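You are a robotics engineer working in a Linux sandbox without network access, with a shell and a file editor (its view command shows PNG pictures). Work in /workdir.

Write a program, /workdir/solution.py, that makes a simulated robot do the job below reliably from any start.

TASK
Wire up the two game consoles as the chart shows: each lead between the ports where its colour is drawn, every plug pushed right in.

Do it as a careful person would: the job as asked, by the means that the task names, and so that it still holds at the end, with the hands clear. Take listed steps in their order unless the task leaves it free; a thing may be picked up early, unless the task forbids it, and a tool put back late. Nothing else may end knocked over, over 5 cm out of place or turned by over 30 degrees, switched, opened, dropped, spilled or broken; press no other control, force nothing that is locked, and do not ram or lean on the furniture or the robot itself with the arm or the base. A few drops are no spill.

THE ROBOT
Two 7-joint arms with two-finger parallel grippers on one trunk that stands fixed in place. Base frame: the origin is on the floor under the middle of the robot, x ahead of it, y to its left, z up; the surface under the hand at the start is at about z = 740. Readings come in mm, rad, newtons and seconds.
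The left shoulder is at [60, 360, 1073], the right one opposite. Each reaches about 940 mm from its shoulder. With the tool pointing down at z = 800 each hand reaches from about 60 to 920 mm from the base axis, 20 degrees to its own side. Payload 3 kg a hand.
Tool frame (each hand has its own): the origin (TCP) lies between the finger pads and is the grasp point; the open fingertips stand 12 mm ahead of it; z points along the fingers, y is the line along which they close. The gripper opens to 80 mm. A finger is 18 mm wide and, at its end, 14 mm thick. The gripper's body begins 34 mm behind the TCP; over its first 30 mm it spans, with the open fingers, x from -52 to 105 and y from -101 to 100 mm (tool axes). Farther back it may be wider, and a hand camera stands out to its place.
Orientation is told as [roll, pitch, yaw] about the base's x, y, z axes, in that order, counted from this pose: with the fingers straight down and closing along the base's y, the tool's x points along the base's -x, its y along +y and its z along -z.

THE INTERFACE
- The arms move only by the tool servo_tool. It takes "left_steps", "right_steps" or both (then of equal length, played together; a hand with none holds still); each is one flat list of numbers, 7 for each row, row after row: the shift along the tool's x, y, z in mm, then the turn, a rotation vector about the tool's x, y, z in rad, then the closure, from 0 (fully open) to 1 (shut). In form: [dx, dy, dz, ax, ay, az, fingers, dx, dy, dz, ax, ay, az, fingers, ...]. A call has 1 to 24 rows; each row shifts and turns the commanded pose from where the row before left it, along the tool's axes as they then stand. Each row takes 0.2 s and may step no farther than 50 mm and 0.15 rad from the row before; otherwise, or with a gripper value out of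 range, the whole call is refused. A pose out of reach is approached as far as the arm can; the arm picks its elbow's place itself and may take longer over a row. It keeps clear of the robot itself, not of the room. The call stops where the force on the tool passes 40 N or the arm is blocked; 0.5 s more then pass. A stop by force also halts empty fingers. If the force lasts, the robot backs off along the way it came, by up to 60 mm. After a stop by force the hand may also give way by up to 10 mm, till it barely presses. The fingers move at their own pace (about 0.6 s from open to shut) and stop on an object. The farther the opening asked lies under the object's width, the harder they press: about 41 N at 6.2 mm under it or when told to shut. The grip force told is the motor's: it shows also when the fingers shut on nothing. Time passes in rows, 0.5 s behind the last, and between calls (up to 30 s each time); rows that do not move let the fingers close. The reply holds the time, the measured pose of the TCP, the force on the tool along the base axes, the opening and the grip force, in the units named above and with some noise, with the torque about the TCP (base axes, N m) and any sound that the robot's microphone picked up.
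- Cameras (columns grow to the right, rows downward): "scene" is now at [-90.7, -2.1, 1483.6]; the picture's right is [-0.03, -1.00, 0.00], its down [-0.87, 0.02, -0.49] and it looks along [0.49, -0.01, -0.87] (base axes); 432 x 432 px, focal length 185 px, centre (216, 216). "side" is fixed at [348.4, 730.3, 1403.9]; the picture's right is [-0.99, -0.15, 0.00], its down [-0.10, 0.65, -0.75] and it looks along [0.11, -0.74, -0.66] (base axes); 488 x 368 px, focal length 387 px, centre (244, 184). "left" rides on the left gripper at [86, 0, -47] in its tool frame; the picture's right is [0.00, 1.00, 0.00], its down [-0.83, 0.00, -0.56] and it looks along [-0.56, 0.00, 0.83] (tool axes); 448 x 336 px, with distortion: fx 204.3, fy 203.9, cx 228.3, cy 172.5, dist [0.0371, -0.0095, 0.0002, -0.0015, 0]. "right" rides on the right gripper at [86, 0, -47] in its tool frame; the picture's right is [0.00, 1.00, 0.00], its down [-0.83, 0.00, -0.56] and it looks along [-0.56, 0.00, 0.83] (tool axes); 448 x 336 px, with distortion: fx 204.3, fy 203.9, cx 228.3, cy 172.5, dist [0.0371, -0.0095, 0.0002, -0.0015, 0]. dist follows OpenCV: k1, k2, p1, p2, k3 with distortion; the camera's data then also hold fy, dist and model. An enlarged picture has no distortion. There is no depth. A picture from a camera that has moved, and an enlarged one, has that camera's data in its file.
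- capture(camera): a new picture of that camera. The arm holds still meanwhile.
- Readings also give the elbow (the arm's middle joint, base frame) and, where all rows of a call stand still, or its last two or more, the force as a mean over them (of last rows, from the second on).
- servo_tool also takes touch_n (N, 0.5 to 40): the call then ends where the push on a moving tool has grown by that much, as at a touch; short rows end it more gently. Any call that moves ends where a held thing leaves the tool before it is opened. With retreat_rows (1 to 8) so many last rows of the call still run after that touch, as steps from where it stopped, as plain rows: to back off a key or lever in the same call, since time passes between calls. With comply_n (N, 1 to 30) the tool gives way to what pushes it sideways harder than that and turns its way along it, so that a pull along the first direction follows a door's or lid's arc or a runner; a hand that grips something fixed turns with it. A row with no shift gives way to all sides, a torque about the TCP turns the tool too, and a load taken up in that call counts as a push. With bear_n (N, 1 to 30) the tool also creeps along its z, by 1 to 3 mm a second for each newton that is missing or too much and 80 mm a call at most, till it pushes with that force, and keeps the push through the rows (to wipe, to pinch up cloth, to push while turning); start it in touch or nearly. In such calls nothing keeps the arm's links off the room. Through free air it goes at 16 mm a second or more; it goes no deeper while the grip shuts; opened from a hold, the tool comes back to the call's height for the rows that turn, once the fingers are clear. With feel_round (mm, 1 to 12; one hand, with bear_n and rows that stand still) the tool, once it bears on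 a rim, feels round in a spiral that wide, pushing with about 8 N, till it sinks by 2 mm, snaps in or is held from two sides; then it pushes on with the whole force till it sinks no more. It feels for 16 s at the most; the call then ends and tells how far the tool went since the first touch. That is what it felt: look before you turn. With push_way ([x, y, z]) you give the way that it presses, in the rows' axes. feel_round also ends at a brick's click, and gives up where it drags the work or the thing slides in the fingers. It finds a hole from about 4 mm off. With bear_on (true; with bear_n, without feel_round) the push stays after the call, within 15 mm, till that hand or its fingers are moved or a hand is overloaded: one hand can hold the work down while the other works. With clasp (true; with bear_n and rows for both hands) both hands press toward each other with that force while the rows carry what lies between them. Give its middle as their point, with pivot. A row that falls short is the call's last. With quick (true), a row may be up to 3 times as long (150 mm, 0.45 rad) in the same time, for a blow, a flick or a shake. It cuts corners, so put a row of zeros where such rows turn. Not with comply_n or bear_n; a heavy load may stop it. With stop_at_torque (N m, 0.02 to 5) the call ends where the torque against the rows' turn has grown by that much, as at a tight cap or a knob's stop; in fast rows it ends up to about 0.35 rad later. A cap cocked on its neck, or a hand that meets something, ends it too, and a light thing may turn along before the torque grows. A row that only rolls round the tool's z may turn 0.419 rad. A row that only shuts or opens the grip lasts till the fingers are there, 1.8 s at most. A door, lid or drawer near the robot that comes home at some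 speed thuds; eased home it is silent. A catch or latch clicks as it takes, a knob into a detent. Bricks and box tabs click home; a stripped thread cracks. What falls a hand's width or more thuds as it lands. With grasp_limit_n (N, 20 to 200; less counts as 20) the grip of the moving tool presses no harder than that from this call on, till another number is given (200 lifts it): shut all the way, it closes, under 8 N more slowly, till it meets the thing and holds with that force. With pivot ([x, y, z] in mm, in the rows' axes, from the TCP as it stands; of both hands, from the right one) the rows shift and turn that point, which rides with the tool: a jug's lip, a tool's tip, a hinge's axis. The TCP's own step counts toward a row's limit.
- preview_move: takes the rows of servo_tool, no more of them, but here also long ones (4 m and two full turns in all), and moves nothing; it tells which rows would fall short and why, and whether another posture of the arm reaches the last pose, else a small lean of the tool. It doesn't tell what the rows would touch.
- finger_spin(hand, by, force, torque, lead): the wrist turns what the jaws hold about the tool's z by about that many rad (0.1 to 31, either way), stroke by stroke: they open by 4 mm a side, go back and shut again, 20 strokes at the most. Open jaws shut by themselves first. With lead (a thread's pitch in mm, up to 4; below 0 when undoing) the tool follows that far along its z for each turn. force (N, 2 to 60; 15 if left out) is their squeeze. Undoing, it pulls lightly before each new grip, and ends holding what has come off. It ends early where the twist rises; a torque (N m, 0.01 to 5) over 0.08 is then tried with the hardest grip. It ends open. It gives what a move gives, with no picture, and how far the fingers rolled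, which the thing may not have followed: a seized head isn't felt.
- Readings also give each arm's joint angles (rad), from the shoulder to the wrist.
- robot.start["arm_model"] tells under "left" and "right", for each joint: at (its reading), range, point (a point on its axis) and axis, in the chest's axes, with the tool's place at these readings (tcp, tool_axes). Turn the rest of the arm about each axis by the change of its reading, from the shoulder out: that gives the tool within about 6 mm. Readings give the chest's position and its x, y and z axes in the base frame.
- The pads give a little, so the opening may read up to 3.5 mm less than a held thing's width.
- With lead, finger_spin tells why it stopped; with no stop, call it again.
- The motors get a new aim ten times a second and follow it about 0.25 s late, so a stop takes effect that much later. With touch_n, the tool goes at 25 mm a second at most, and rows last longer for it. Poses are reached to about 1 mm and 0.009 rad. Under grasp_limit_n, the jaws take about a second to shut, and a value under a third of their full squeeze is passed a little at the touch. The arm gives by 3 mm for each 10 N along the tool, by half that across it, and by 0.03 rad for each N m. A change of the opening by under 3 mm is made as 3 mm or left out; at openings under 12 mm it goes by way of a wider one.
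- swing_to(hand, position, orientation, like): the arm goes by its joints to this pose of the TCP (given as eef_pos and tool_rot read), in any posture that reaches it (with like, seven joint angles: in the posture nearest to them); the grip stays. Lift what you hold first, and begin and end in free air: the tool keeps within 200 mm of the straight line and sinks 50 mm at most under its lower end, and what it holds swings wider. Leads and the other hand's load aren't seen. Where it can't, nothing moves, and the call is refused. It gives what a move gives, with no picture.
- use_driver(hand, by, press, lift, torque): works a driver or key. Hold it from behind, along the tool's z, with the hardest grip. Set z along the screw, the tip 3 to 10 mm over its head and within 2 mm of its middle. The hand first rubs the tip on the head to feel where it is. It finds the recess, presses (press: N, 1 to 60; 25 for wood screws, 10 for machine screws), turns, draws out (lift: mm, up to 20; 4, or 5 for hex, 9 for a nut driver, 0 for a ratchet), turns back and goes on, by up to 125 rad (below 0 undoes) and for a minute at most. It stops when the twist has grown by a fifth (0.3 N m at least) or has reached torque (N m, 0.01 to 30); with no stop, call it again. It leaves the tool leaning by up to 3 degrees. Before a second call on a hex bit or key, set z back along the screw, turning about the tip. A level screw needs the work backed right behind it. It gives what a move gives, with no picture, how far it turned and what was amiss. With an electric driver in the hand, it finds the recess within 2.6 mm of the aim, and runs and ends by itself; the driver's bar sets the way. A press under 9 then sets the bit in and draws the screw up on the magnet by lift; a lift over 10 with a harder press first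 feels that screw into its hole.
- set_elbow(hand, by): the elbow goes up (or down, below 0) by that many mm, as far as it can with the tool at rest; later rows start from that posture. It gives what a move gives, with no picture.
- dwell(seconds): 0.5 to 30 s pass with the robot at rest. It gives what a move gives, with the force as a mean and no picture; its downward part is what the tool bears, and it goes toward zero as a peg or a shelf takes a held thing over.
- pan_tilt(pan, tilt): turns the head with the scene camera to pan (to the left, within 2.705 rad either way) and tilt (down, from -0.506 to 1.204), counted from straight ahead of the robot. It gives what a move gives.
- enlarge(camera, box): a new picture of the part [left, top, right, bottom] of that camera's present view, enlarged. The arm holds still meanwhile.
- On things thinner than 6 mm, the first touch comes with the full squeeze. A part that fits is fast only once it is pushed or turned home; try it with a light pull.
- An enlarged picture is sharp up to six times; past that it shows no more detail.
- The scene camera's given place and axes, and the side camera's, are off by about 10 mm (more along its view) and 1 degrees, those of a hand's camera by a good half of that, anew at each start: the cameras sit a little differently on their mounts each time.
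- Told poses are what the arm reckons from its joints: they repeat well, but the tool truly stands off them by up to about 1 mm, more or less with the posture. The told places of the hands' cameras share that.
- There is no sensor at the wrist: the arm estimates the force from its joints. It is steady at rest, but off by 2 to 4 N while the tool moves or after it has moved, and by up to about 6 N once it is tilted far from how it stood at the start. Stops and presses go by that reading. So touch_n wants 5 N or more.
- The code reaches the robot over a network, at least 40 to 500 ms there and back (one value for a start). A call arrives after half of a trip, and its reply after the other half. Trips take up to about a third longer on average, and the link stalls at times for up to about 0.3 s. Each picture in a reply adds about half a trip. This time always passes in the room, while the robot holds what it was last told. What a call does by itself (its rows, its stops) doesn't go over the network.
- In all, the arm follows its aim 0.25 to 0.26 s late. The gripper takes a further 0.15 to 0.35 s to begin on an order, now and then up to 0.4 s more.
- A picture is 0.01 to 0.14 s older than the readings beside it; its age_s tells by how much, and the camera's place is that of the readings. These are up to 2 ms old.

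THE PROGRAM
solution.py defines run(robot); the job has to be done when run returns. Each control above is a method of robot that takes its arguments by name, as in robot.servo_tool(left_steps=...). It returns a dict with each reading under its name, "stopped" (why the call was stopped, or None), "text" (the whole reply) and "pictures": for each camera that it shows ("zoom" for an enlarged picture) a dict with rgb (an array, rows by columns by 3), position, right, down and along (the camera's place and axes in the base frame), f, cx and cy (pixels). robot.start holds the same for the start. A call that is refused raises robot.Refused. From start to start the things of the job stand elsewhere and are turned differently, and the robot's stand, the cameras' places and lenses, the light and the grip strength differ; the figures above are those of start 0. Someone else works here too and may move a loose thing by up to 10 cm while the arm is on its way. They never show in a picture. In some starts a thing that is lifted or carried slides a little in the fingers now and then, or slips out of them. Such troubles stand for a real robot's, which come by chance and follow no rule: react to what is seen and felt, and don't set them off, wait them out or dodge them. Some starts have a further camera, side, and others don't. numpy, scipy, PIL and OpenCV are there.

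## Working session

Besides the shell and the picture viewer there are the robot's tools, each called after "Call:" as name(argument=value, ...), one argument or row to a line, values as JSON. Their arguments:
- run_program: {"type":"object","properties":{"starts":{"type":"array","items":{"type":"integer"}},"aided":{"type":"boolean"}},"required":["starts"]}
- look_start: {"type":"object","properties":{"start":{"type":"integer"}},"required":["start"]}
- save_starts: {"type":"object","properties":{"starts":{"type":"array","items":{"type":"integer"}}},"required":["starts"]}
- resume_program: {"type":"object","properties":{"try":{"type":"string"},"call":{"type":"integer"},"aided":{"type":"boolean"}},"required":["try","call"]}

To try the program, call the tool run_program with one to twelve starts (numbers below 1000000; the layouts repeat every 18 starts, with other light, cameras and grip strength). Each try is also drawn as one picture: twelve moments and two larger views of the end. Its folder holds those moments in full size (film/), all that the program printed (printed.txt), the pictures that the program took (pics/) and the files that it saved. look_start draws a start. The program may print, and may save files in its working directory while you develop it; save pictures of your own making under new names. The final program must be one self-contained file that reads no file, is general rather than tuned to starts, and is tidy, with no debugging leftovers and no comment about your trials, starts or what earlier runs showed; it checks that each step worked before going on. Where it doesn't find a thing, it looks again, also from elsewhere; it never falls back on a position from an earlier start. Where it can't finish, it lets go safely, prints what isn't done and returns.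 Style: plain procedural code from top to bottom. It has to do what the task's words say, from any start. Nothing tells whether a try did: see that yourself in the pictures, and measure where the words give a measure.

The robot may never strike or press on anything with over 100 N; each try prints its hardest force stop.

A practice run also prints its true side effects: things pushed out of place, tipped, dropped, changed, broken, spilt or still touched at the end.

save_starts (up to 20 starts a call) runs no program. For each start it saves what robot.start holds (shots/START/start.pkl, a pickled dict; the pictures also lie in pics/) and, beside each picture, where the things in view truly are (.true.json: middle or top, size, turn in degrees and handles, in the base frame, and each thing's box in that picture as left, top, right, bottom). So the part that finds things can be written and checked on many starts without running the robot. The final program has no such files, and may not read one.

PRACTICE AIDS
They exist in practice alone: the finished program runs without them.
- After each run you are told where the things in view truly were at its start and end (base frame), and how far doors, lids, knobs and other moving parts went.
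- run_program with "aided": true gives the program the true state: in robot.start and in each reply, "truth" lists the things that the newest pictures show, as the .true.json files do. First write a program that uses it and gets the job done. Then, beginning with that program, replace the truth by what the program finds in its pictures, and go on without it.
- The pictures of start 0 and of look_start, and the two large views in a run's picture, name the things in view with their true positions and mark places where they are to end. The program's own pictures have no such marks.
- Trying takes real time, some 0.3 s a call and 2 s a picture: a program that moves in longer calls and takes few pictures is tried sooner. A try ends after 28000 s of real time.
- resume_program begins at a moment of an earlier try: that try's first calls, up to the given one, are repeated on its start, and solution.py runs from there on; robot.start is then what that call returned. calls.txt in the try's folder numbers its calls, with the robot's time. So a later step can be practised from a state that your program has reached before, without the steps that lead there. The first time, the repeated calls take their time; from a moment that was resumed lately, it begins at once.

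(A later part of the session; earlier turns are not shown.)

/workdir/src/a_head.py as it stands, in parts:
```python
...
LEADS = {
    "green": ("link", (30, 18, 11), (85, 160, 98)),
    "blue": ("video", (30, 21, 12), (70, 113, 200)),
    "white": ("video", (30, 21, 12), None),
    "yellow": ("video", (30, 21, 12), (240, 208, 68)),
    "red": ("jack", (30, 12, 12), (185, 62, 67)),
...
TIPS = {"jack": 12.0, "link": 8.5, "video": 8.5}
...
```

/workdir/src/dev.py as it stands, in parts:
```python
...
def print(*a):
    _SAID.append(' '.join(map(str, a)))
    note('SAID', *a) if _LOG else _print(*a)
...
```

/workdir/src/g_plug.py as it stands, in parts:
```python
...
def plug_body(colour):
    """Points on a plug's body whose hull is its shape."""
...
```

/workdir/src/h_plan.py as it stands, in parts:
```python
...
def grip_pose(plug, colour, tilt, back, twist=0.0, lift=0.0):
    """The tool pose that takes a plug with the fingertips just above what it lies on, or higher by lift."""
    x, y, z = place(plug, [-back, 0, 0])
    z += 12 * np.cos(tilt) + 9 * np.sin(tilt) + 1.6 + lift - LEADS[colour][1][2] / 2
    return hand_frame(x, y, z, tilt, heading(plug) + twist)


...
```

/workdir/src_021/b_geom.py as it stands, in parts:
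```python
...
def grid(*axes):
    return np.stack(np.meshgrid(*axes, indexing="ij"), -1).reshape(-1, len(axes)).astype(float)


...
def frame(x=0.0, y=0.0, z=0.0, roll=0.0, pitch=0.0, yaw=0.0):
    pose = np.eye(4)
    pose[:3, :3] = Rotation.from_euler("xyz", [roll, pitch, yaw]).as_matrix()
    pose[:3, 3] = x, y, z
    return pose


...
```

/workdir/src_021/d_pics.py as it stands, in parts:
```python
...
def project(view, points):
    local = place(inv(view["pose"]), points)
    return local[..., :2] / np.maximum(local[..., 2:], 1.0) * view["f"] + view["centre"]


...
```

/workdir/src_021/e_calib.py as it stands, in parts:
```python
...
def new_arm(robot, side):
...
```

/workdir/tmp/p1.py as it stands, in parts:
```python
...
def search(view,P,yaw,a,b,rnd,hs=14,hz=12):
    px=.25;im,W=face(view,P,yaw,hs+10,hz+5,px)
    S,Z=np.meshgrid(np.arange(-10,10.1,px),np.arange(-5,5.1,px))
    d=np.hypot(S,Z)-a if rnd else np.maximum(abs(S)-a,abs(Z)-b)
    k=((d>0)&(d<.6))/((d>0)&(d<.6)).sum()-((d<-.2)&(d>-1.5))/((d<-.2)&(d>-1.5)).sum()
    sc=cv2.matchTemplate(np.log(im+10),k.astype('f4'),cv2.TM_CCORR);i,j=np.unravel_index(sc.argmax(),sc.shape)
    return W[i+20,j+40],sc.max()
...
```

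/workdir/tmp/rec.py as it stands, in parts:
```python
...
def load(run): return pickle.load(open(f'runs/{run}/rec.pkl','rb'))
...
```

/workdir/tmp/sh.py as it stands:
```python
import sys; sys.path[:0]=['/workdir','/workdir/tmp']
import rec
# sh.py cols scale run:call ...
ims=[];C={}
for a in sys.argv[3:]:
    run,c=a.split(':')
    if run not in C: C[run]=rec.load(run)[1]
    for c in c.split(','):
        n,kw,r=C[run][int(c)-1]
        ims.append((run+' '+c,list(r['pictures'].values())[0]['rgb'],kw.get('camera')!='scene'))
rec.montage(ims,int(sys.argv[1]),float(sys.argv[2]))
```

Call:
run_program(
  starts=[108,112,101,102,103,105,106,114,110,116,117,115],
  aided=false,
)

```text
start 108: the program ran to its end; ended at 654 s after 410 calls; force stops 0; side effects: none; picture: runs/025_start108/film.png
truly, at the start (base frame, mm): yellow lead middle [243.0, 192.0, 733.0]; yellow plug middle [399.0, 376.0, 746.0], turned -95.0 degrees; yellow plug middle [367.0, -13.0, 746.0], turned -95.0 degrees; green lead middle [278.0, 246.0, 743.0]; green plug middle [366.0, 290.0, 745.0], turned -94.0 degrees; green plug middle [359.0, 190.0, 745.0], turned -94.0 degrees; blue lead middle [363.0, 139.0, 743.0]; blue plug middle [462.0, 142.0, 746.0], turned -122.0 degrees; blue plug middle [413.0, 63.0, 746.0], turned -122.0 degrees; red lead middle [283.0, -124.0, 743.0]; red plug middle [466.0, 12.0, 746.0], turned -106.0 degrees; red plug middle [369.0, -335.0, 746.0], turned -106.0 degrees; white lead middle [372.0, -186.0, 743.0]; white plug middle [468.0, -153.0, 746.0], turned -104.0 degrees; white plug middle [442.0, -261.0, 746.0], turned -104.0 degrees; small monitor middle [615.0, -268.0, 841.0], turned -90.0 degrees
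truly, at the end (base frame, mm): yellow lead middle [361.0, 185.0, 748.0]; yellow plug middle [496.0, 379.0, 774.0], turned -89.0 degrees; yellow plug middle [509.0, -10.0, 773.0], turned -90.0 degrees; green lead middle [420.0, 261.0, 761.0]; green plug middle [497.0, 310.0, 774.0], turned -90.0 degrees; green plug middle [508.0, 210.0, 774.0], turned -89.0 degrees; blue lead middle [427.0, 86.0, 763.0]; blue plug middle [508.0, 140.0, 774.0], turned -90.0 degrees; blue plug middle [510.0, 47.0, 774.0], turned -90.0 degrees; red lead middle [371.0, -250.0, 751.0]; red plug middle [512.0, -70.0, 774.0], turned -90.0 degrees; red plug middle [508.0, -439.0, 774.0], turned -86.0 degrees; white lead middle [421.0, -181.0, 762.0]; white plug middle [510.0, -127.0, 774.0], turned -90.0 degrees; white plug middle [499.0, -239.0, 774.0], turned -90.0 degrees; speaker middle [587.0, -433.0, 826.0], turned -86.0 degrees
1 remarks; ['All ten plugs are home.']

start 112: the program ran to its end; ended at 508 s after 376 calls; force stops 0; side effects: none; picture: runs/025_start112/film.png
truly, at the start (base frame, mm): yellow lead middle [482.0, 241.0, 742.0]; yellow plug middle [637.0, 424.0, 746.0], turned -95.0 degrees; yellow plug middle [605.0, 35.0, 746.0], turned -95.0 degrees; green lead middle [499.0, 324.0, 743.0]; green plug middle [597.0, 331.0, 745.0], turned -117.0 degrees; green plug middle [552.0, 241.0, 745.0], turned -117.0 degrees; blue lead middle [562.0, 130.0, 743.0]; blue plug middle [644.0, 180.0, 746.0], turned -88.0 degrees; blue plug middle [648.0, 87.0, 746.0], turned -88.0 degrees; red lead middle [455.0, -189.0, 741.0]; red plug middle [625.0, -36.0, 746.0], turned -100.0 degrees; red plug middle [562.0, -390.0, 746.0], turned -100.0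 degrees; white lead middle [562.0, -136.0, 743.0]; white plug middle [657.0, -101.0, 746.0], turned -103.0 degrees; white plug middle [632.0, -209.0, 746.0], turned -103.0 degrees; small monitor middle [822.0, -220.0, 841.0], turned -90.0 degrees
truly, at the end (base frame, mm): yellow lead middle [562.0, 240.0, 750.0]; yellow plug middle [708.0, 430.0, 774.0], turned -89.0 degrees; yellow plug middle [706.0, 45.0, 774.0], turned -92.0 degrees; green lead middle [625.0, 311.0, 762.0]; green plug middle [708.0, 361.0, 774.0], turned -90.0 degrees; green plug middle [709.0, 260.0, 774.0], turned -91.0 degrees; blue lead middle [626.0, 147.0, 762.0]; blue plug middle [710.0, 190.0, 774.0], turned -90.0 degrees; blue plug middle [709.0, 101.0, 773.0], turned -91.0 degrees; red lead middle [568.0, -191.0, 751.0]; red plug middle [707.0, -15.0, 774.0], turned -92.0 degrees; red plug middle [711.0, -380.0, 774.0], turned -90.0 degrees; white lead middle [621.0, -129.0, 761.0]; white plug middle [703.0, -72.0, 774.0], turned -92.0 degrees; white plug middle [705.0, -189.0, 773.0], turned -91.0 degrees; speaker middle [790.0, -380.0, 826.0], turned -90.0 degrees
0 remarks; ['All ten plugs are home.']

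start 101: the program ran to its end; ended at 525 s after 390 calls; force stops 0; side effects: none; picture: runs/025_start101/film.png
truly, at the start (base frame, mm): yellow lead middle [384.0, 235.0, 734.0]; yellow plug middle [563.0, 395.0, 746.0], turned -103.0 degrees; yellow plug middle [476.0, 14.0, 746.0], turned -103.0 degrees; green lead middle [491.0, 252.0, 743.0]; green plug middle [554.0, 327.0, 745.0], turned -71.0 degrees; green plug middle [587.0, 232.0, 745.0], turned -71.0 degrees; blue lead middle [490.0, 140.0, 743.0]; blue plug middle [585.0, 152.0, 746.0], turned -112.0 degrees; blue plug middle [550.0, 66.0, 746.0], turned -112.0 degrees; red lead middle [442.0, -183.0, 742.0]; red plug middle [586.0, -7.0, 746.0], turned -91.0 degrees; red plug middle [578.0, -366.0, 746.0], turned -91.0 degrees; white lead middle [512.0, -129.0, 743.0]; white plug middle [601.0, -81.0, 746.0], turned -94.0 degrees; white plug middle [592.0, -191.0, 746.0], turned -94.0 degrees; small monitor middle [775.0, -218.0, 841.0], turned -90.0 degrees
truly, at the end (base frame, mm): yellow lead middle [517.0, 240.0, 750.0]; yellow plug middle [659.0, 430.0, 774.0], turned -90.0 degrees; yellow plug middle [660.0, 41.0, 774.0], turned -90.0 degrees; green lead middle [576.0, 310.0, 763.0]; green plug middle [660.0, 360.0, 774.0], turned -90.0 degrees; green plug middle [660.0, 260.0, 774.0], turned -90.0 degrees; blue lead middle [577.0, 143.0, 762.0]; blue plug middle [660.0, 190.0, 774.0], turned -90.0 degrees; blue plug middle [659.0, 98.0, 773.0], turned -89.0 degrees; red lead middle [520.0, -193.0, 751.0]; red plug middle [662.0, -19.0, 774.0], turned -90.0 degrees; red plug middle [661.0, -380.0, 774.0], turned -90.0 degrees; white lead middle [575.0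, -131.0, 762.0]; white plug middle [659.0, -75.0, 773.0], turned -91.0 degrees; white plug middle [658.0, -188.0, 774.0], turned -90.0 degrees; speaker middle [741.0, -380.0, 826.0], turned -90.0 degrees
0 remarks; ['All ten plugs are home.']

start 102: the program ran to its end; ended at 641 s after 394 calls; force stops 0; side effects: none; picture: runs/025_start102/film.png
truly, at the start (base frame, mm): yellow lead middle [398.0, 203.0, 742.0]; yellow plug middle [536.0, 400.0, 746.0], turned -90.0 degrees; yellow plug middle [539.0, 10.0, 746.0], turned -90.0 degrees; green lead middle [479.0, 282.0, 743.0]; green plug middle [562.0, 334.0, 745.0], turned -88.0 degrees; green plug middle [565.0, 234.0, 745.0], turned -88.0 degrees; blue lead middle [395.0, 9.0, 744.0]; blue plug middle [483.0, 49.0, 746.0], turned -94.0 degrees; blue plug middle [474.0, -44.0, 746.0], turned -94.0 degrees; red lead middle [410.0, -264.0, 742.0]; red plug middle [550.0, -84.0, 746.0], turned -90.0 degrees; red plug middle [550.0, -444.0, 746.0], turned -90.0 degrees; white lead middle [443.0, -216.0, 743.0]; white plug middle [500.0, -131.0, 746.0], turned -67.0 degrees; white plug middle [543.0, -234.0, 746.0], turned -67.0 degrees; small monitor middle [725.0, -268.0, 841.0], turned -90.0 degrees
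truly, at the end (base frame, mm): yellow lead middle [457.0, 189.0, 750.0]; yellow plug middle [591.0, 381.0, 774.0], turned -89.0 degrees; yellow plug middle [610.0, -9.0, 774.0], turned -90.0 degrees; green lead middle [509.0, 263.0, 762.0]; green plug middle [590.0, 312.0, 774.0], turned -91.0 degrees; green plug middle [594.0, 213.0, 774.0], turned -91.0 degrees; blue lead middle [518.0, 92.0, 762.0]; blue plug middle [592.0, 143.0, 774.0], turned -92.0 degrees; blue plug middle [609.0, 47.0, 773.0], turned -90.0 degrees; red lead middle [461.0, -251.0, 751.0]; red plug middle [612.0, -70.0, 774.0], turned -90.0 degrees; red plug middle [595.0, -436.0, 774.0], turned -98.0 degrees; white lead middle [526.0, -182.0, 762.0]; white plug middle [610.0, -126.0, 773.0], turned -90.0 degrees; white plug middle [610.0, -238.0, 774.0], turned -90.0 degrees; speaker middle [673.0, -447.0, 826.0], turned -98.0 degrees
0 remarks; ['All ten plugs are home.']

start 103: the program ran to its end; ended at 559 s after 390 calls; force stops 0; side effects: none; picture: runs/025_start103/film.png
truly, at the start (base frame, mm): yellow lead middle [280.0, 178.0, 742.0]; yellow plug middle [399.0, 386.0, 746.0], turned -84.0 degrees; yellow plug middle [439.0, -2.0, 746.0], turned -84.0 degrees; green lead middle [312.0, 232.0, 743.0]; green plug middle [392.0, 288.0, 745.0], turned -85.0 degrees; green plug middle [400.0, 189.0, 745.0], turned -85.0 degrees; blue lead middle [354.0, 100.0, 743.0]; blue plug middle [437.0, 149.0, 746.0], turned -89.0 degrees; blue plug middle [439.0, 56.0, 746.0], turned -89.0 degrees; red lead middle [297.0, -268.0, 742.0]; red plug middle [409.0, -70.0, 746.0], turned -82.0 degrees; red plug middle [462.0, -426.0, 746.0], turned -82.0 degrees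; white lead middle [358.0, -194.0, 743.0]; white plug middle [443.0, -139.0, 746.0], turned -90.0 degrees; white plug middle [442.0, -250.0, 746.0], turned -90.0 degrees; small monitor middle [625.0, -268.0, 841.0], turned -90.0 degrees
truly, at the end (base frame, mm): yellow lead middle [348.0, 179.0, 750.0]; yellow plug middle [494.0, 376.0, 774.0], turned -86.0 degrees; yellow plug middle [494.0, -5.0, 774.0], turned -89.0 degrees; green lead middle [421.0, 254.0, 762.0]; green plug middle [499.0, 306.0, 774.0], turned -86.0 degrees; green plug middle [509.0, 210.0, 774.0], turned -90.0 degrees; blue lead middle [418.0, 100.0, 762.0]; blue plug middle [508.0, 140.0, 774.0], turned -91.0 degrees; blue plug middle [492.0, 52.0, 773.0], turned -90.0 degrees; red lead middle [362.0, -254.0, 751.0]; red plug middle [497.0, -66.0, 774.0], turned -89.0 degrees; red plug middle [511.0, -430.0, 774.0], turned -90.0 degrees; white lead middle [418.0, -183.0, 762.0]; white plug middle [494.0, -123.0, 773.0], turned -89.0 degrees; white plug middle [508.0, -238.0, 774.0], turned -90.0 degrees; speaker middle [591.0, -430.0, 826.0], turned -90.0 degrees
0 remarks; ['All ten plugs are home.']

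start 105: the program ran to its end; ended at 569 s after 407 calls; force stops 0; side effects: none; picture: runs/025_start105/film.png
truly, at the start (base frame, mm): yellow lead middle [415.0, 167.0, 743.0]; yellow plug middle [534.0, 377.0, 746.0], turned -86.0 degrees; yellow plug middle [577.0, -11.0, 746.0], turned -84.0 degrees; green lead middle [408.0, 308.0, 744.0]; green plug middle [504.0, 319.0, 745.0], turned -113.0 degrees; green plug middle [468.0, 231.0, 745.0], turned -111.0 degrees; blue lead middle [469.0, 74.0, 743.0]; blue plug middle [521.0, 155.0, 746.0], turned -62.0 degrees; blue plug middle [564.0, 73.0, 746.0], turned -62.0 degrees; red lead middle [297.0, -147.0, 709.0]; red plug middle [426.0, 29.0, 746.0], turned -92.0 degrees; red plug middle [423.0, -326.0, 746.0], turned -91.0 degrees; white lead middle [458.0, -199.0, 743.0]; white plug middle [548.0, -153.0, 746.0], turned -96.0 degrees; white plug middle [536.0, -264.0, 746.0], turned -96.0 degrees; small monitor middle [725.0, -268.0, 841.0], turned -90.0 degrees
truly, at the end (base frame, mm): yellow lead middle [489.0, 157.0, 752.0]; yellow plug middle [609.0, 381.0, 774.0], turned -90.0 degrees; yellow plug middle [610.0, -9.0, 774.0], turned -90.0 degrees; green lead middle [527.0, 261.0, 760.0]; green plug middle [609.0, 311.0, 774.0], turned -91.0 degrees; green plug middle [609.0, 210.0, 774.0], turned -90.0 degrees; blue lead middle [527.0, 93.0, 762.0]; blue plug middle [609.0, 140.0, 774.0], turned -90.0 degrees; blue plug middle [610.0, 48.0, 774.0], turned -90.0 degrees; red lead middle [462.0, -232.0, 751.0]; red plug middle [612.0, -69.0, 774.0], turned -90.0 degrees; red plug middle [596.0, -426.0, 774.0], turned -96.0 degrees; white lead middle [525.0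, -181.0, 762.0]; white plug middle [609.0, -126.0, 773.0], turned -90.0 degrees; white plug middle [609.0, -238.0, 774.0], turned -90.0 degrees; speaker middle [675.0, -434.0, 826.0], turned -96.0 degrees
1 remarks; ['All ten plugs are home.']

start 106: the program ran to its end; ended at 614 s after 379 calls; force stops 0; side effects: none; picture: runs/025_start106/film.png
truly, at the start (base frame, mm): yellow lead middle [503.0, 189.0, 742.0]; yellow plug middle [634.0, 394.0, 746.0], turned -86.0 degrees; yellow plug middle [651.0, 4.0, 746.0], turned -85.0 degrees; green lead middle [511.0, 223.0, 743.0]; green plug middle [551.0, 314.0, 745.0], turned -54.0 degrees; green plug middle [608.0, 232.0, 745.0], turned -53.0 degrees; blue lead middle [491.0, 63.0, 746.0]; blue plug middle [575.0, 110.0, 746.0], turned -89.0 degrees; blue plug middle [574.0, 17.0, 746.0], turned -91.0 degrees; red lead middle [479.0, -208.0, 742.0]; red plug middle [649.0, -56.0, 746.0], turned -100.0 degrees; red plug middle [586.0, -410.0, 746.0], turned -100.0 degrees; white lead middle [536.0, -209.0, 743.0]; white plug middle [600.0, -130.0, 746.0], turned -72.0 degrees; white plug middle [634.0, -235.0, 746.0], turned -72.0 degrees; small monitor middle [825.0, -268.0, 841.0], turned -90.0 degrees
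truly, at the end (base frame, mm): yellow lead middle [566.0, 189.0, 750.0]; yellow plug middle [707.0, 386.0, 774.0], turned -90.0 degrees; yellow plug middle [710.0, -10.0, 774.0], turned -90.0 degrees; green lead middle [624.0, 264.0, 763.0]; green plug middle [706.0, 316.0, 774.0], turned -92.0 degrees; green plug middle [709.0, 210.0, 774.0], turned -90.0 degrees; blue lead middle [626.0, 94.0, 762.0]; blue plug middle [708.0, 140.0, 774.0], turned -91.0 degrees; blue plug middle [709.0, 47.0, 773.0], turned -90.0 degrees; red lead middle [567.0, -236.0, 751.0]; red plug middle [711.0, -70.0, 774.0], turned -90.0 degrees; red plug middle [709.0, -426.0, 774.0], turned -94.0 degrees; white lead middle [626.0, -182.0, 762.0]; white plug middle [710.0, -127.0, 774.0], turned -90.0 degrees; white plug middle [708.0, -238.0, 774.0], turned -90.0 degrees; speaker middle [787.0, -431.0, 826.0], turned -94.0 degrees
0 remarks; ['All ten plugs are home.']

start 114: the program ran to its end; ended at 569 s after 375 calls; force stops 0; side effects: none; picture: runs/025_start114/film.png
truly, at the start (base frame, mm): yellow lead middle [448.0, 150.0, 740.0]; yellow plug middle [550.0, 367.0, 746.0], turned -80.0 degrees; yellow plug middle [620.0, -17.0, 746.0], turned -80.0 degrees; green lead middle [555.0, 236.0, 743.0]; green plug middle [638.0, 287.0, 745.0], turned -89.0 degrees; green plug middle [640.0, 187.0, 745.0], turned -89.0 degrees; blue lead middle [525.0, 64.0, 743.0]; blue plug middle [596.0, 128.0, 746.0], turned -77.0 degrees; blue plug middle [616.0, 38.0, 746.0], turned -77.0 degrees; red lead middle [503.0, -226.0, 742.0]; red plug middle [653.0, -54.0, 746.0], turned -93.0 degrees; red plug middle [633.0, -414.0, 746.0], turned -93.0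 degrees; white lead middle [544.0, -202.0, 743.0]; white plug middle [610.0, -125.0, 746.0], turned -73.0 degrees; white plug middle [642.0, -231.0, 746.0], turned -73.0 degrees; small monitor middle [825.0, -268.0, 841.0], turned -90.0 degrees
truly, at the end (base frame, mm): yellow lead middle [567.0, 181.0, 750.0]; yellow plug middle [710.0, 380.0, 774.0], turned -90.0 degrees; yellow plug middle [710.0, -9.0, 774.0], turned -90.0 degrees; green lead middle [626.0, 260.0, 763.0]; green plug middle [709.0, 310.0, 774.0], turned -90.0 degrees; green plug middle [710.0, 210.0, 774.0], turned -90.0 degrees; blue lead middle [627.0, 94.0, 762.0]; blue plug middle [709.0, 140.0, 774.0], turned -91.0 degrees; blue plug middle [710.0, 47.0, 773.0], turned -90.0 degrees; red lead middle [570.0, -243.0, 751.0]; red plug middle [712.0, -70.0, 774.0], turned -90.0 degrees; red plug middle [713.0, -430.0, 774.0], turned -90.0 degrees; white lead middle [625.0, -182.0, 763.0]; white plug middle [709.0, -126.0, 773.0], turned -90.0 degrees; white plug middle [708.0, -238.0, 774.0], turned -90.0 degrees; speaker middle [791.0, -430.0, 826.0], turned -90.0 degrees
0 remarks; ['All ten plugs are home.']

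start 110: the program ran to its end; ended at 992 s after 648 calls; force stops 0; side effects: none; picture: runs/025_start110/film.png
truly, at the start (base frame, mm): yellow lead middle [347.0, 132.0, 740.0]; yellow plug middle [438.0, 354.0, 746.0], turned -77.0 degrees; yellow plug middle [527.0, -26.0, 746.0], turned -77.0 degrees; green lead middle [403.0, 224.0, 743.0]; green plug middle [464.0, 301.0, 745.0], turned -69.0 degrees; green plug middle [500.0, 208.0, 745.0], turned -69.0 degrees; blue lead middle [467.0, 118.0, 743.0]; blue plug middle [557.0, 150.0, 746.0], turned -100.0 degrees; blue plug middle [542.0, 58.0, 746.0], turned -100.0 degrees; red lead middle [384.0, -239.0, 742.0]; red plug middle [566.0, -101.0, 746.0], turned -105.0 degrees; red plug middle [473.0, -449.0, 746.0], turned -105.0 degrees; white lead middle [454.0, -265.0, 743.0]; white plug middle [511.0, -181.0, 746.0], turned -67.0 degrees; white plug middle [554.0, -284.0, 746.0], turned -67.0 degrees; small monitor middle [725.0, -268.0, 841.0], turned -90.0 degrees
truly, at the end (base frame, mm): yellow lead middle [466.0, 179.0, 750.0]; yellow plug middle [609.0, 380.0, 774.0], turned -89.0 degrees; yellow plug middle [609.0, -10.0, 774.0], turned -90.0 degrees; green lead middle [526.0, 261.0, 763.0]; green plug middle [609.0, 310.0, 774.0], turned -90.0 degrees; green plug middle [609.0, 210.0, 774.0], turned -90.0 degrees; blue lead middle [527.0, 95.0, 760.0]; blue plug middle [609.0, 140.0, 774.0], turned -91.0 degrees; blue plug middle [610.0, 46.0, 774.0], turned -88.0 degrees; red lead middle [460.0, -239.0, 751.0]; red plug middle [613.0, -70.0, 774.0], turned -90.0 degrees; red plug middle [595.0, -434.0, 774.0], turned -102.0 degrees; white lead middle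 [527.0, -181.0, 759.0]; white plug middle [609.0, -126.0, 773.0], turned -91.0 degrees; white plug middle [609.0, -238.0, 774.0], turned -90.0 degrees; speaker middle [672.0, -450.0, 826.0], turned -101.0 degrees
12 remarks; ['All ten plugs are home.']

start 116: the program ran to its end; ended at 585 s after 393 calls; force stops 0; side effects: none; picture: runs/025_start116/film.png
truly, at the start (base frame, mm): yellow lead middle [454.0, 130.0, 742.0]; yellow plug middle [606.0, 315.0, 746.0], turned -94.0 degrees; yellow plug middle [580.0, -74.0, 746.0], turned -94.0 degrees; green lead middle [489.0, 175.0, 743.0]; green plug middle [570.0, 230.0, 745.0], turned -87.0 degrees; green plug middle [576.0, 130.0, 745.0], turned -87.0 degrees; blue lead middle [503.0, 57.0, 743.0]; blue plug middle [598.0, 64.0, 746.0], turned -115.0 degrees; blue plug middle [559.0, -20.0, 746.0], turned -115.0 degrees; red lead middle [393.0, -302.0, 727.0]; red plug middle [526.0, -120.0, 746.0], turned -87.0 degrees; red plug middle [537.0, -474.0, 746.0], turned -89.0 degrees; white lead middle [517.0, -239.0, 743.0]; white plug middle [601.0, -183.0, 746.0], turned -90.0 degrees; white plug middle [602.0, -294.0, 746.0], turned -90.0 degrees; cream console middle [760.0, 125.0, 790.0], turned -90.0 degrees
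truly, at the end (base frame, mm): yellow lead middle [516.0, 135.0, 750.0]; yellow plug middle [660.0, 330.0, 774.0], turned -90.0 degrees; yellow plug middle [660.0, -59.0, 774.0], turned -90.0 degrees; green lead middle [576.0, 211.0, 762.0]; green plug middle [659.0, 260.0, 774.0], turned -91.0 degrees; green plug middle [659.0, 160.0, 774.0], turned -90.0 degrees; blue lead middle [578.0, 44.0, 762.0]; blue plug middle [660.0, 90.0, 774.0], turned -91.0 degrees; blue plug middle [660.0, -2.0, 773.0], turned -90.0 degrees; red lead middle [522.0, -296.0, 751.0]; red plug middle [663.0, -120.0, 774.0], turned -90.0 degrees; red plug middle [662.0, -492.0, 774.0], turned -92.0 degrees; white lead middle [570.0, -227.0, 762.0]; white plug middle [659.0, -176.0, 774.0], turned -91.0 degrees; white plug middle [649.0, -287.0, 774.0], turned -92.0 degrees; speaker middle [741.0, -493.0, 826.0], turned -90.0 degrees
0 remarks; ['All ten plugs are home.']

start 117: the program ran to its end; ended at 591 s after 390 calls; force stops 0; side effects: none; picture: runs/025_start117/film.png
truly, at the start (base frame, mm): yellow lead middle [289.0, 213.0, 742.0]; yellow plug middle [451.0, 391.0, 746.0], turned -94.0 degrees; yellow plug middle [407.0, 4.0, 746.0], turned -97.0 degrees; green lead middle [286.0, 262.0, 745.0]; green plug middle [369.0, 317.0, 745.0], turned -85.0 degrees; green plug middle [371.0, 217.0, 745.0], turned -86.0 degrees; blue lead middle [331.0, 118.0, 743.0]; blue plug middle [410.0, 172.0, 746.0], turned -85.0 degrees; blue plug middle [419.0, 79.0, 746.0], turned -85.0 degrees; red lead middle [281.0, -247.0, 742.0]; red plug middle [396.0, -50.0, 746.0], turned -82.0 degrees; red plug middle [443.0, -407.0, 746.0], turned -82.0 degrees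; white lead middle [374.0, -150.0, 743.0]; white plug middle [475.0, -142.0, 746.0], turned -119.0 degrees; white plug middle [421.0, -240.0, 746.0], turned -119.0 degrees; small monitor middle [597.0, -268.0, 841.0], turned -91.0 degrees
truly, at the end (base frame, mm): yellow lead middle [358.0, 192.0, 750.0]; yellow plug middle [490.0, 386.0, 774.0], turned -89.0 degrees; yellow plug middle [508.0, -10.0, 774.0], turned -90.0 degrees; green lead middle [416.0, 259.0, 762.0]; green plug middle [489.0, 316.0, 773.0], turned -89.0 degrees; green plug middle [508.0, 210.0, 774.0], turned -90.0 degrees; blue lead middle [427.0, 93.0, 762.0]; blue plug middle [510.0, 140.0, 774.0], turned -90.0 degrees; blue plug middle [509.0, 47.0, 774.0], turned -90.0 degrees; red lead middle [366.0, -245.0, 751.0]; red plug middle [511.0, -70.0, 774.0], turned -90.0 degrees; red plug middle [507.0, -435.0, 774.0], turned -97.0 degrees; white lead middle [413.0, -176.0, 761.0]; white plug middle [510.0, -127.0, 773.0], turned -90.0 degrees; white plug middle [482.0, -237.0, 774.0], turned -91.0 degrees; speaker middle [586.0, -444.0, 826.0], turned -96.0 degrees
0 remarks; ['All ten plugs are home.']

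start 115: the program ran to its end; ended at 534 s after 405 calls; force stops 0; side effects: none; picture: runs/025_start115/film.png
truly, at the start (base frame, mm): yellow lead middle [377.0, 247.0, 742.0]; yellow plug middle [569.0, 391.0, 746.0], turned -107.0 degrees; yellow plug middle [452.0, 19.0, 746.0], turned -107.0 degrees; green lead middle [407.0, 293.0, 743.0]; green plug middle [496.0, 333.0, 745.0], turned -96.0 degrees; green plug middle [486.0, 234.0, 745.0], turned -96.0 degrees; blue lead middle [455.0, 103.0, 743.0]; blue plug middle [520.0, 174.0, 746.0], turned -71.0 degrees; blue plug middle [549.0, 85.0, 746.0], turned -71.0 degrees; red lead middle [393.0, -179.0, 742.0]; red plug middle [564.0, -28.0, 746.0], turned -101.0 degrees; red plug middle [498.0, -381.0, 746.0], turned -101.0 degrees; white lead middle [443.0, -110.0, 743.0]; white plug middle [538.0, -76.0, 746.0], turned -104.0 degrees; white plug middle [512.0, -184.0, 746.0], turned -104.0 degrees; small monitor middle [725.0, -218.0, 841.0], turned -90.0 degrees
truly, at the end (base frame, mm): yellow lead middle [467.0, 240.0, 750.0]; yellow plug middle [609.0, 430.0, 774.0], turned -89.0 degrees; yellow plug middle [610.0, 40.0, 774.0], turned -91.0 degrees; green lead middle [527.0, 310.0, 757.0]; green plug middle [609.0, 360.0, 773.0], turned -91.0 degrees; green plug middle [610.0, 260.0, 774.0], turned -90.0 degrees; blue lead middle [527.0, 143.0, 762.0]; blue plug middle [609.0, 190.0, 774.0], turned -90.0 degrees; blue plug middle [610.0, 97.0, 773.0], turned -90.0 degrees; red lead middle [463.0, -189.0, 751.0]; red plug middle [612.0, -20.0, 774.0], turned -90.0 degrees; red plug middle [599.0, -378.0, 774.0], turned -94.0 degrees; white lead middle [525.0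, -132.0, 762.0]; white plug middle [610.0, -77.0, 773.0], turned -90.0 degrees; white plug middle [608.0, -188.0, 774.0], turned -90.0 degrees; speaker middle [678.0, -384.0, 826.0], turned -94.0 degrees
1 remarks; ['All ten plugs are home.']
```

```bash
cd /workdir; python3 tmp/pz.py 025 | grep -v '^  .*snap 1'; grep -E 'REFUSED|Traceback|SAID| off ' runs/025_*/log.txt | grep -v 'All ten' | cut -c10-170
```

```text
025_start101 grip 26.3 g15 g11 b16 b11 w14 w10 y13 y13 r14 r13
025_start102 grip 40.1 g15 g11 b15 b14 w12 w13 y13 y12 r18 r14
025_start103 grip 42.3 g14 g14 b10 b14 w15 w10 y14 y15 r12 r13
025_start105 grip 23.9 g15 g11 b14 b13 w15 w13 y13 y20 r12 r14
025_start106 grip 30.9 g18 g15 b15 b16 w19 w16 y11 y11 r17 r14
025_start108 grip 28.1 g10 g12 b11 b14 w14 w14 y13 y13 r16 r13
025_start110 grip 34.6 g16 b14 b13 w16 w14 y11 y11 r19 r13 g10
025_start112 grip 35.9 g12 g15 b11 b10 w13 w14 y10 y17 r8 r11
025_start114 grip 32.0 g16 g19 b19 b14 w12 w10 y12 y19 r11 r16
025_start115 grip 24.2 g11 g11 b16 b17 w13 w13 y10 y13 r15 r16
025_start116 grip 44.0 g15 g14 b10 b20 w14 w12 y16 y16 r14 r15
025_start117 grip 33.8 g9 g13 b14 b14 w14 w12 y18 y10 r18 r16
start105/log.txt:[316] SAID At the switch AUDIO: the red plug has to be laid down and taken anew.
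start108/log.txt:[83] SAID At the cream console LINK: the green plug has slid in the fingers.
start110/log.txt:[51] SAID At the grey console LINK: the grey console LINK port is not where it was.
start110/log.txt:[70] SAID At the grey console LINK: the grey console LINK port is not where it was.
start110/log.txt:[90] SAID At the grey console LINK: the grey console LINK port is not where it was.
start110/log.txt:[110] SAID At the grey console LINK: the grey console LINK port is not where it was.
start110/log.txt:[194] SAID At the switch IN 1: the switch IN 1 port is not where it was.
start110/log.txt:[314] SAID At the grey console VIDEO: the grey console VIDEO port is not where it was.
start110/log.txt:[488] SAID At the grey console LINK: the grey console LINK port is not where it was.
start110/log.txt:[507] SAID At the grey console LINK: the grey console LINK port is not where it was.
start110/log.txt:[527] SAID At the grey console LINK: the grey console LINK port is not where it was.
start110/log.txt:[547] SAID At the grey console LINK: the grey console LINK port is not where it was.
start110/log.txt:[578] SAID At the grey console LINK: the grey console LINK port is not where it was.
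start110/log.txt:[597] SAID At the grey console LINK: the grey console LINK port is not where it was.
start115/log.txt:[250] SAID At the grey console VIDEO: the yellow plug has slid in the fingers.
```

```bash
cd /workdir && grep -E 'calib|\] port |held' runs/025_start110/log.txt | cut -c1-130 | head -40; grep -h '\] port ' runs/025_*/log.txt runs/021_*/log.txt | awk '{print $NF}' | sort -n | awk '{a[NR]=$1}END{for(i=1;i<=30;i++)printf "%s ",a[i]; print NR}'; python3 tmp/sh.py 3 0.85 025_start110:51,70,194,314,597,617 2>&1 | tail -1
```

```text
[9] calib left [-0.59 -4.05 15.93 -0.08  0.62  0.48] 101 0.13
[18] calib right [-4.29 -3.06 -3.36  0.64  0.59  0.16] 115 0.18
[51] held green [ 0.35  0.07 -0.76] [ 0.   -0.48  0.15] 1.00 lack 0 roll 0.00
[51] port grey console LINK [0.   0.66 0.09] [623.18 310.19 773.39] 0.36 0.54
[70] held green [ 0.18 -0.01 -0.66] [-0.   -0.38 -0.26] 1.00 lack 0 roll 0.00
[70] port grey console LINK [0.   0.71 0.05] [623.39 310.21 773.35] 0.36 0.57
[90] held green [-0.99 -0.01 -0.73] [-0.   -0.55 -0.23] 1.00 lack 0 roll 0.00
[90] port grey console LINK [ 0.    0.48 -0.08] [623.47 310.   773.22] 0.36 0.57
[110] held green [ 1.16  0.02 -0.78] [ 0.   -1.17  0.03] 1.00 lack 0 roll 0.00
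[110] port grey console LINK [ 0.   -0.18  0.25] [622.28 309.84 773.55] 0.36 0.50
[129] held green [ 1.1   0.09 -0.86] [ 0.   -0.56  0.19] 1.00 lack 0 roll 0.00
[129] port cream console LINK [ 0.    1.12 -0.26] [622.72 210.12 773.04] 0.50 0.89
[163] held blue [ 0.13  0.03 -0.65] [-0.   -0.23 -0.05] 1.00 lack 0 roll 0.00
[163] port cream console VIDEO [ 0.    0.55 -0.25] [623.83 140.04 773.05] 0.36 0.61
[194] held blue [ 0.33 -0.01 -1.14] [ 0.    0.08 -0.26] 1.00 lack 0 roll 0.00
[194] port switch IN 1 [0.   0.04 0.04] [623.57  47.04 773.34] 0.36 0.54
[213] held blue [ 0.27 -0.   -0.63] [-0.   -0.26 -0.22] 1.00 lack 0 roll 0.00
[213] port switch IN 1 [ 0.    0.25 -0.22] [623.87  47.24 773.08] 0.36 0.68
[247] held white [-0.02 -0.01 -0.56] [ 0.   -0.22  0.26] 1.00 lack 0 roll 0.00
[247] port switch OUT [-0.    0.27 -0.28] [ 624.71 -126.48  773.02] 0.50 1.00
[280] held white [-0.47  0.14 -0.85] [ 0.   -0.52  0.53] 0.98 lack 0 roll 0.00
[280] port monitor VIDEO [-0.    1.38 -0.25] [ 625.33 -237.11  773.05] 0.50 1.00
[314] held yellow [ 0.69  0.03 -0.76] [-0.   -0.16 -0.19] 1.00 lack 0 roll 0.00
[314] port grey console VIDEO [ 0.    0.64 -0.16] [623.08 380.16 773.14] 0.36 0.46
[333] held yellow [ 0.42  0.12 -0.86] [ 0.   -0.52  0.55] 1.00 lack 0 roll 0.00
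[333] port grey console VIDEO [ 0.    0.19 -0.06] [623.09 380.21 773.24] 0.36 0.71
[366] held yellow [-0.29 -0.01 -0.62] [ 0.   -0.35  0.15] 1.00 lack 0 roll 0.00
[366] port switch IN 2 [-0.   -0.24 -0.58] [626.15  -9.74 772.72] 0.50 1.00
[397] held red [ 0.3  -0.01 -0.55] [ 0.   -0.06  0.07] 0.76 lack 0 roll 0.00
[397] port switch AUDIO [ 0.   -0.23 -0.33] [626.05 -69.73 772.97] 0.50 1.00
[436] held red [ 0.81 -0.09 -0.8 ] [-0.  -0.3 -0.1] 0.82 lack 0 roll 0.00
[436] port speaker AUDIO [ 0.    1.27 -0.24] [ 604.02 -435.63  773.06] 0.50 1.00
[488] held green [ 0.43 -0.06 -0.83] [-0.   -0.95 -0.45] 1.00 lack 0 roll 0.00
[488] port grey console LINK [0.   0.45 0.27] [622.89 310.2  773.57] 0.36 0.57
[507] held green [-0.98  0.1  -0.62] [ 0.   -0.96  0.46] 1.00 lack 0 roll 0.00
[507] port grey console LINK [ 0.    0.07 -0.23] [623.3  310.06 773.07] 0.36 0.54
[527] held green [-0.12  0.07 -0.67] [ 0.   -0.29  0.1 ] 1.00 lack 0 roll 0.00
[527] port grey console LINK [ 0.    0.1  -0.23] [622.16 310.11 773.07] 0.36 0.43
[547] held green [ 1.1   0.1  -0.71] [ 0.   -0.4   0.32] 1.00 lack 0 roll 0.00
[547] port grey console LINK [ 0.    0.46 -0.02] [622.85 310.19 773.28] 0.36 0.54
0.43 0.46 0.50 0.54 0.54 0.54 0.54 0.54 0.57 0.57 0.57 0.57 0.61 0.61 0.61 0.68 0.71 0.75 0.79 0.82 0.82 0.86 0.86 0.86 0.89 0.89 0.89 0.89 0.89 0.89 251
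```

```bash
cd /workdir && python3 tmp/sh.py 3 0.85 025_start110:51,70,194,314,163,129
```

```text
(no output)
```

View /workdir/tmp/m.png

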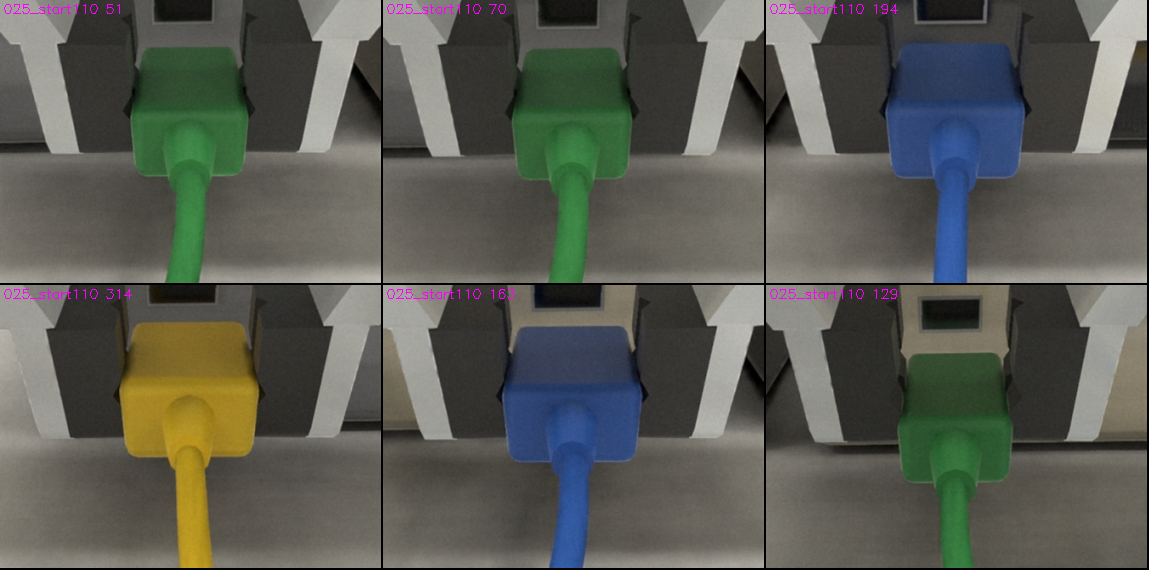

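```bash
cd /workdir && python3 - <<'E'
import re,glob,numpy as np
np.set_printoptions(precision=2,suppress=True,linewidth=200)
C={}
for f in glob.glob('runs/*/log.txt'):
    for l in open(f):
        m=re.search(r'calib (\w+) \[(.*?)\] (\S+) (\S+)',l)
        if m: C[f.split('start')[1].split('/')[0],m[1]]=[*map(float,m[2].split()),float(m[3]),float(m[4])]
A=np.array(list(C.values()));K=list(C)
print(len(A),A.std(0),'\n',A.min(0),'\n',A.max(0))
for i in np.argsort(A[:,6])[:6]: print(K[i],A[i])
for i in np.argsort(-A[:,2])[:5]: print(K[i],A[i])
E
python3 - <<'E'
import sys; sys.path[:0]=['/workdir','/workdir/tmp']
import rec,numpy as np
for run in ('025_start110','025_start101','025_start102','025_start103','025_start105','025_start106','025_start108','025_start112'):
    st,R=rec.load(run)
    print(run,[(h,round(st['pictures'][h]['f']),round(st['pictures'][h]['cy']),st['pictures'][h]['rgb'].shape[:2],st['pictures'][h].get('dist')) for h in('left',)])
    if '110' in run:
        for c in (51,129):
            n,kw,r=R[c-1];z=r['pictures']['zoom'];print(kw,z['f'],z['cy'],z['rgb'].shape,(336-z['cy'])/z['f'],z['along'],r['text'][-300:])
E
```

```text
96 [3.25 3.47 7.76 0.59 0.6  0.58 1.42 0.08] 
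 [ -6.57  -9.36 -22.05  -1.86  -1.43  -1.28 101.     0.1 ] 
 [  6.95   8.43  17.14   1.26   1.49   1.42 115.     0.47]
('110', 'left') [ -0.59  -4.05  15.93  -0.08   0.62   0.48 101.     0.13]
('103', 'left') [  3.4   -6.09  -4.71   0.2    0.66  -0.05 115.     0.14]
('43', 'left') [ -1.55   1.31   7.7   -0.82  -0.16   0.72 115.     0.18]
('103', 'right') [ -3.06   2.54  -0.78  -0.55  -0.11   0.24 115.     0.21]
('37', 'left') [  4.89   7.03   7.33   0.23   0.76  -0.04 115.     0.13]
('37', 'right') [ -1.44  -1.11  -7.18  -0.56  -0.07   0.55 115.     0.15]
('21', 'right') [ -4.11  -1.84  17.14  -0.43   0.03  -0.67 115.     0.25]
('19', 'right') [  0.51   2.47  17.03   0.55   0.23   0.11 115.     0.12]
('110', 'left') [ -0.59  -4.05  15.93  -0.08   0.62   0.48 101.     0.13]
('18', 'left') [  0.43   1.4   15.03  -0.64  -0.9   -0.09 115.     0.12]
('11', 'left') [ -4.5   -2.01  14.81  -0.01  -0.95   0.04 115.     0.32]
025_start110 [('left', 204, 172, (336, 448), array([ 0.0371, -0.0095,  0.0002, -0.0015,  0.    ]))]
{'camera': 'left', 'box': [142.55114585379783, 210.1601526167067, 310.3376090315222, 336.0]} 549.7 -100.2 (333, 448, 3) 0.7935237402219392 [ 0.6386 -0.0024 -0.7695] 2.69 times; it has an f, cx and cy of its own
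{'camera': 'left', 'box': [144.4221323530553, 213.01585938754764, 308.40098650299177, 336.0]} 562.1 -110.0 (333, 448, 3) 0.7934531222202454 [ 0.6388  0.0032 -0.7694] 2.75 times; it has an f, cx and cy of its own
025_start101 [('left', 204, 172, (336, 448), array([ 0.0371, -0.0095,  0.0002, -0.0015,  0.    ]))]
025_start102 [('left', 204, 172, (336, 448), array([ 0.0371, -0.0095,  0.0002, -0.0015,  0.    ]))]
025_start103 [('left', 204, 172, (336, 448), array([ 0.0371, -0.0095,  0.0002, -0.0015,  0.    ]))]
025_start105 [('left', 204, 172, (336, 448), array([ 0.0371, -0.0095,  0.0002, -0.0015,  0.    ]))]
025_start106 [('left', 204, 172, (336, 448), array([ 0.0371, -0.0095,  0.0002, -0.0015,  0.    ]))]
025_start108 [('left', 204, 172, (336, 448), array([ 0.0371, -0.0095,  0.0002, -0.0015,  0.    ]))]
025_start112 [('left', 204, 172, (336, 448), array([ 0.0371, -0.0095,  0.0002, -0.0015,  0.    ]))]
```

```bash
cd /workdir && python3 - <<'E'
import sys; sys.path[:0]=['/workdir','/workdir/tmp']
import rec,numpy as np,solution as S
st,R=rec.load('025_start110')
class Rb: start=st
arm=S.new_arm(Rb,'left');m0=arm['mount']
zs=np.arange(-15,60,.25)
for ch in ([0,0,0,0,0,0],[-.59,-4.05,15.93,0,.006,.005],[0,-6,19,.005,0,0],[0,7,-20,0,0,0],[0,8,15,0,0,0]):
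    out=[]
    for col in('blue','red'):
      for g in S.GRIPS:
        hand=S.grip_pose(np.eye(4),col,*g);lens=dict(arm['lens'],pose=hand@m0@S.frame(*ch))
        v=S.project(lens,S.grid([28],[0],zs))[:,1]
        hid=S.project(lens,np.vstack([S.plug_body(col),[[S.TIPS[S.LEADS[col][0]],0,2.3]]]))[:,1].max()
        ok=zs[(v>hid)&(v<331)];out.append(f'{ok.min():.1f}..{ok.max():.1f}')
    print(ch,out[:6],'\n      ',out[6:])
E
```

```text
[0, 0, 0, 0, 0, 0] ['-5.0..17.2', '-2.8..22.2', '0.0..27.5', '2.5..33.0', '4.8..39.5', '5.0..40.2'] 
       ['-3.5..17.2', '-2.0..22.2', '0.2..27.5', '2.8..33.0', '5.0..39.5', '5.0..40.2']
[-0.59, -4.05, 15.93, 0, 0.006, 0.005] ['-1.8..4.0', '0.8..9.2', '3.0..14.5', '5.5..20.0', '10.2..26.2', '10.0..27.0'] 
       ['-1.2..4.0', '1.0..9.2', '3.2..14.5', '5.5..20.0', '10.2..26.2', '10.0..27.0']
[0, -6, 19, 0.005, 0, 0] ['-0.8..-0.2', '1.5..5.0', '4.0..10.5', '6.8..16.0', '12.2..22.2', '12.0..22.8'] 
       ['-0.2..-0.2', '2.0..5.0', '4.2..10.5', '6.8..16.0', '12.5..22.2', '12.2..22.8']
[0, 7, -20, 0, 0, 0] ['-7.8..35.5', '-5.8..40.2', '-3.8..45.2', '-1.0..51.0', '1.8..57.8', '1.8..58.2'] 
       ['-5.5..35.5', '-4.0..40.2', '-2.8..45.2', '-0.5..51.0', '2.0..57.8', '2.0..58.2']
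[0, 8, 15, 0, 0, 0] ['-5.0..14.2', '-2.8..19.2', '-0.2..24.5', '2.2..30.2', '4.5..36.5', '4.8..37.2'] 
       ['-3.5..14.2', '-2.0..19.2', '0.2..24.5', '2.5..30.2', '4.8..36.5', '4.8..37.2']
```

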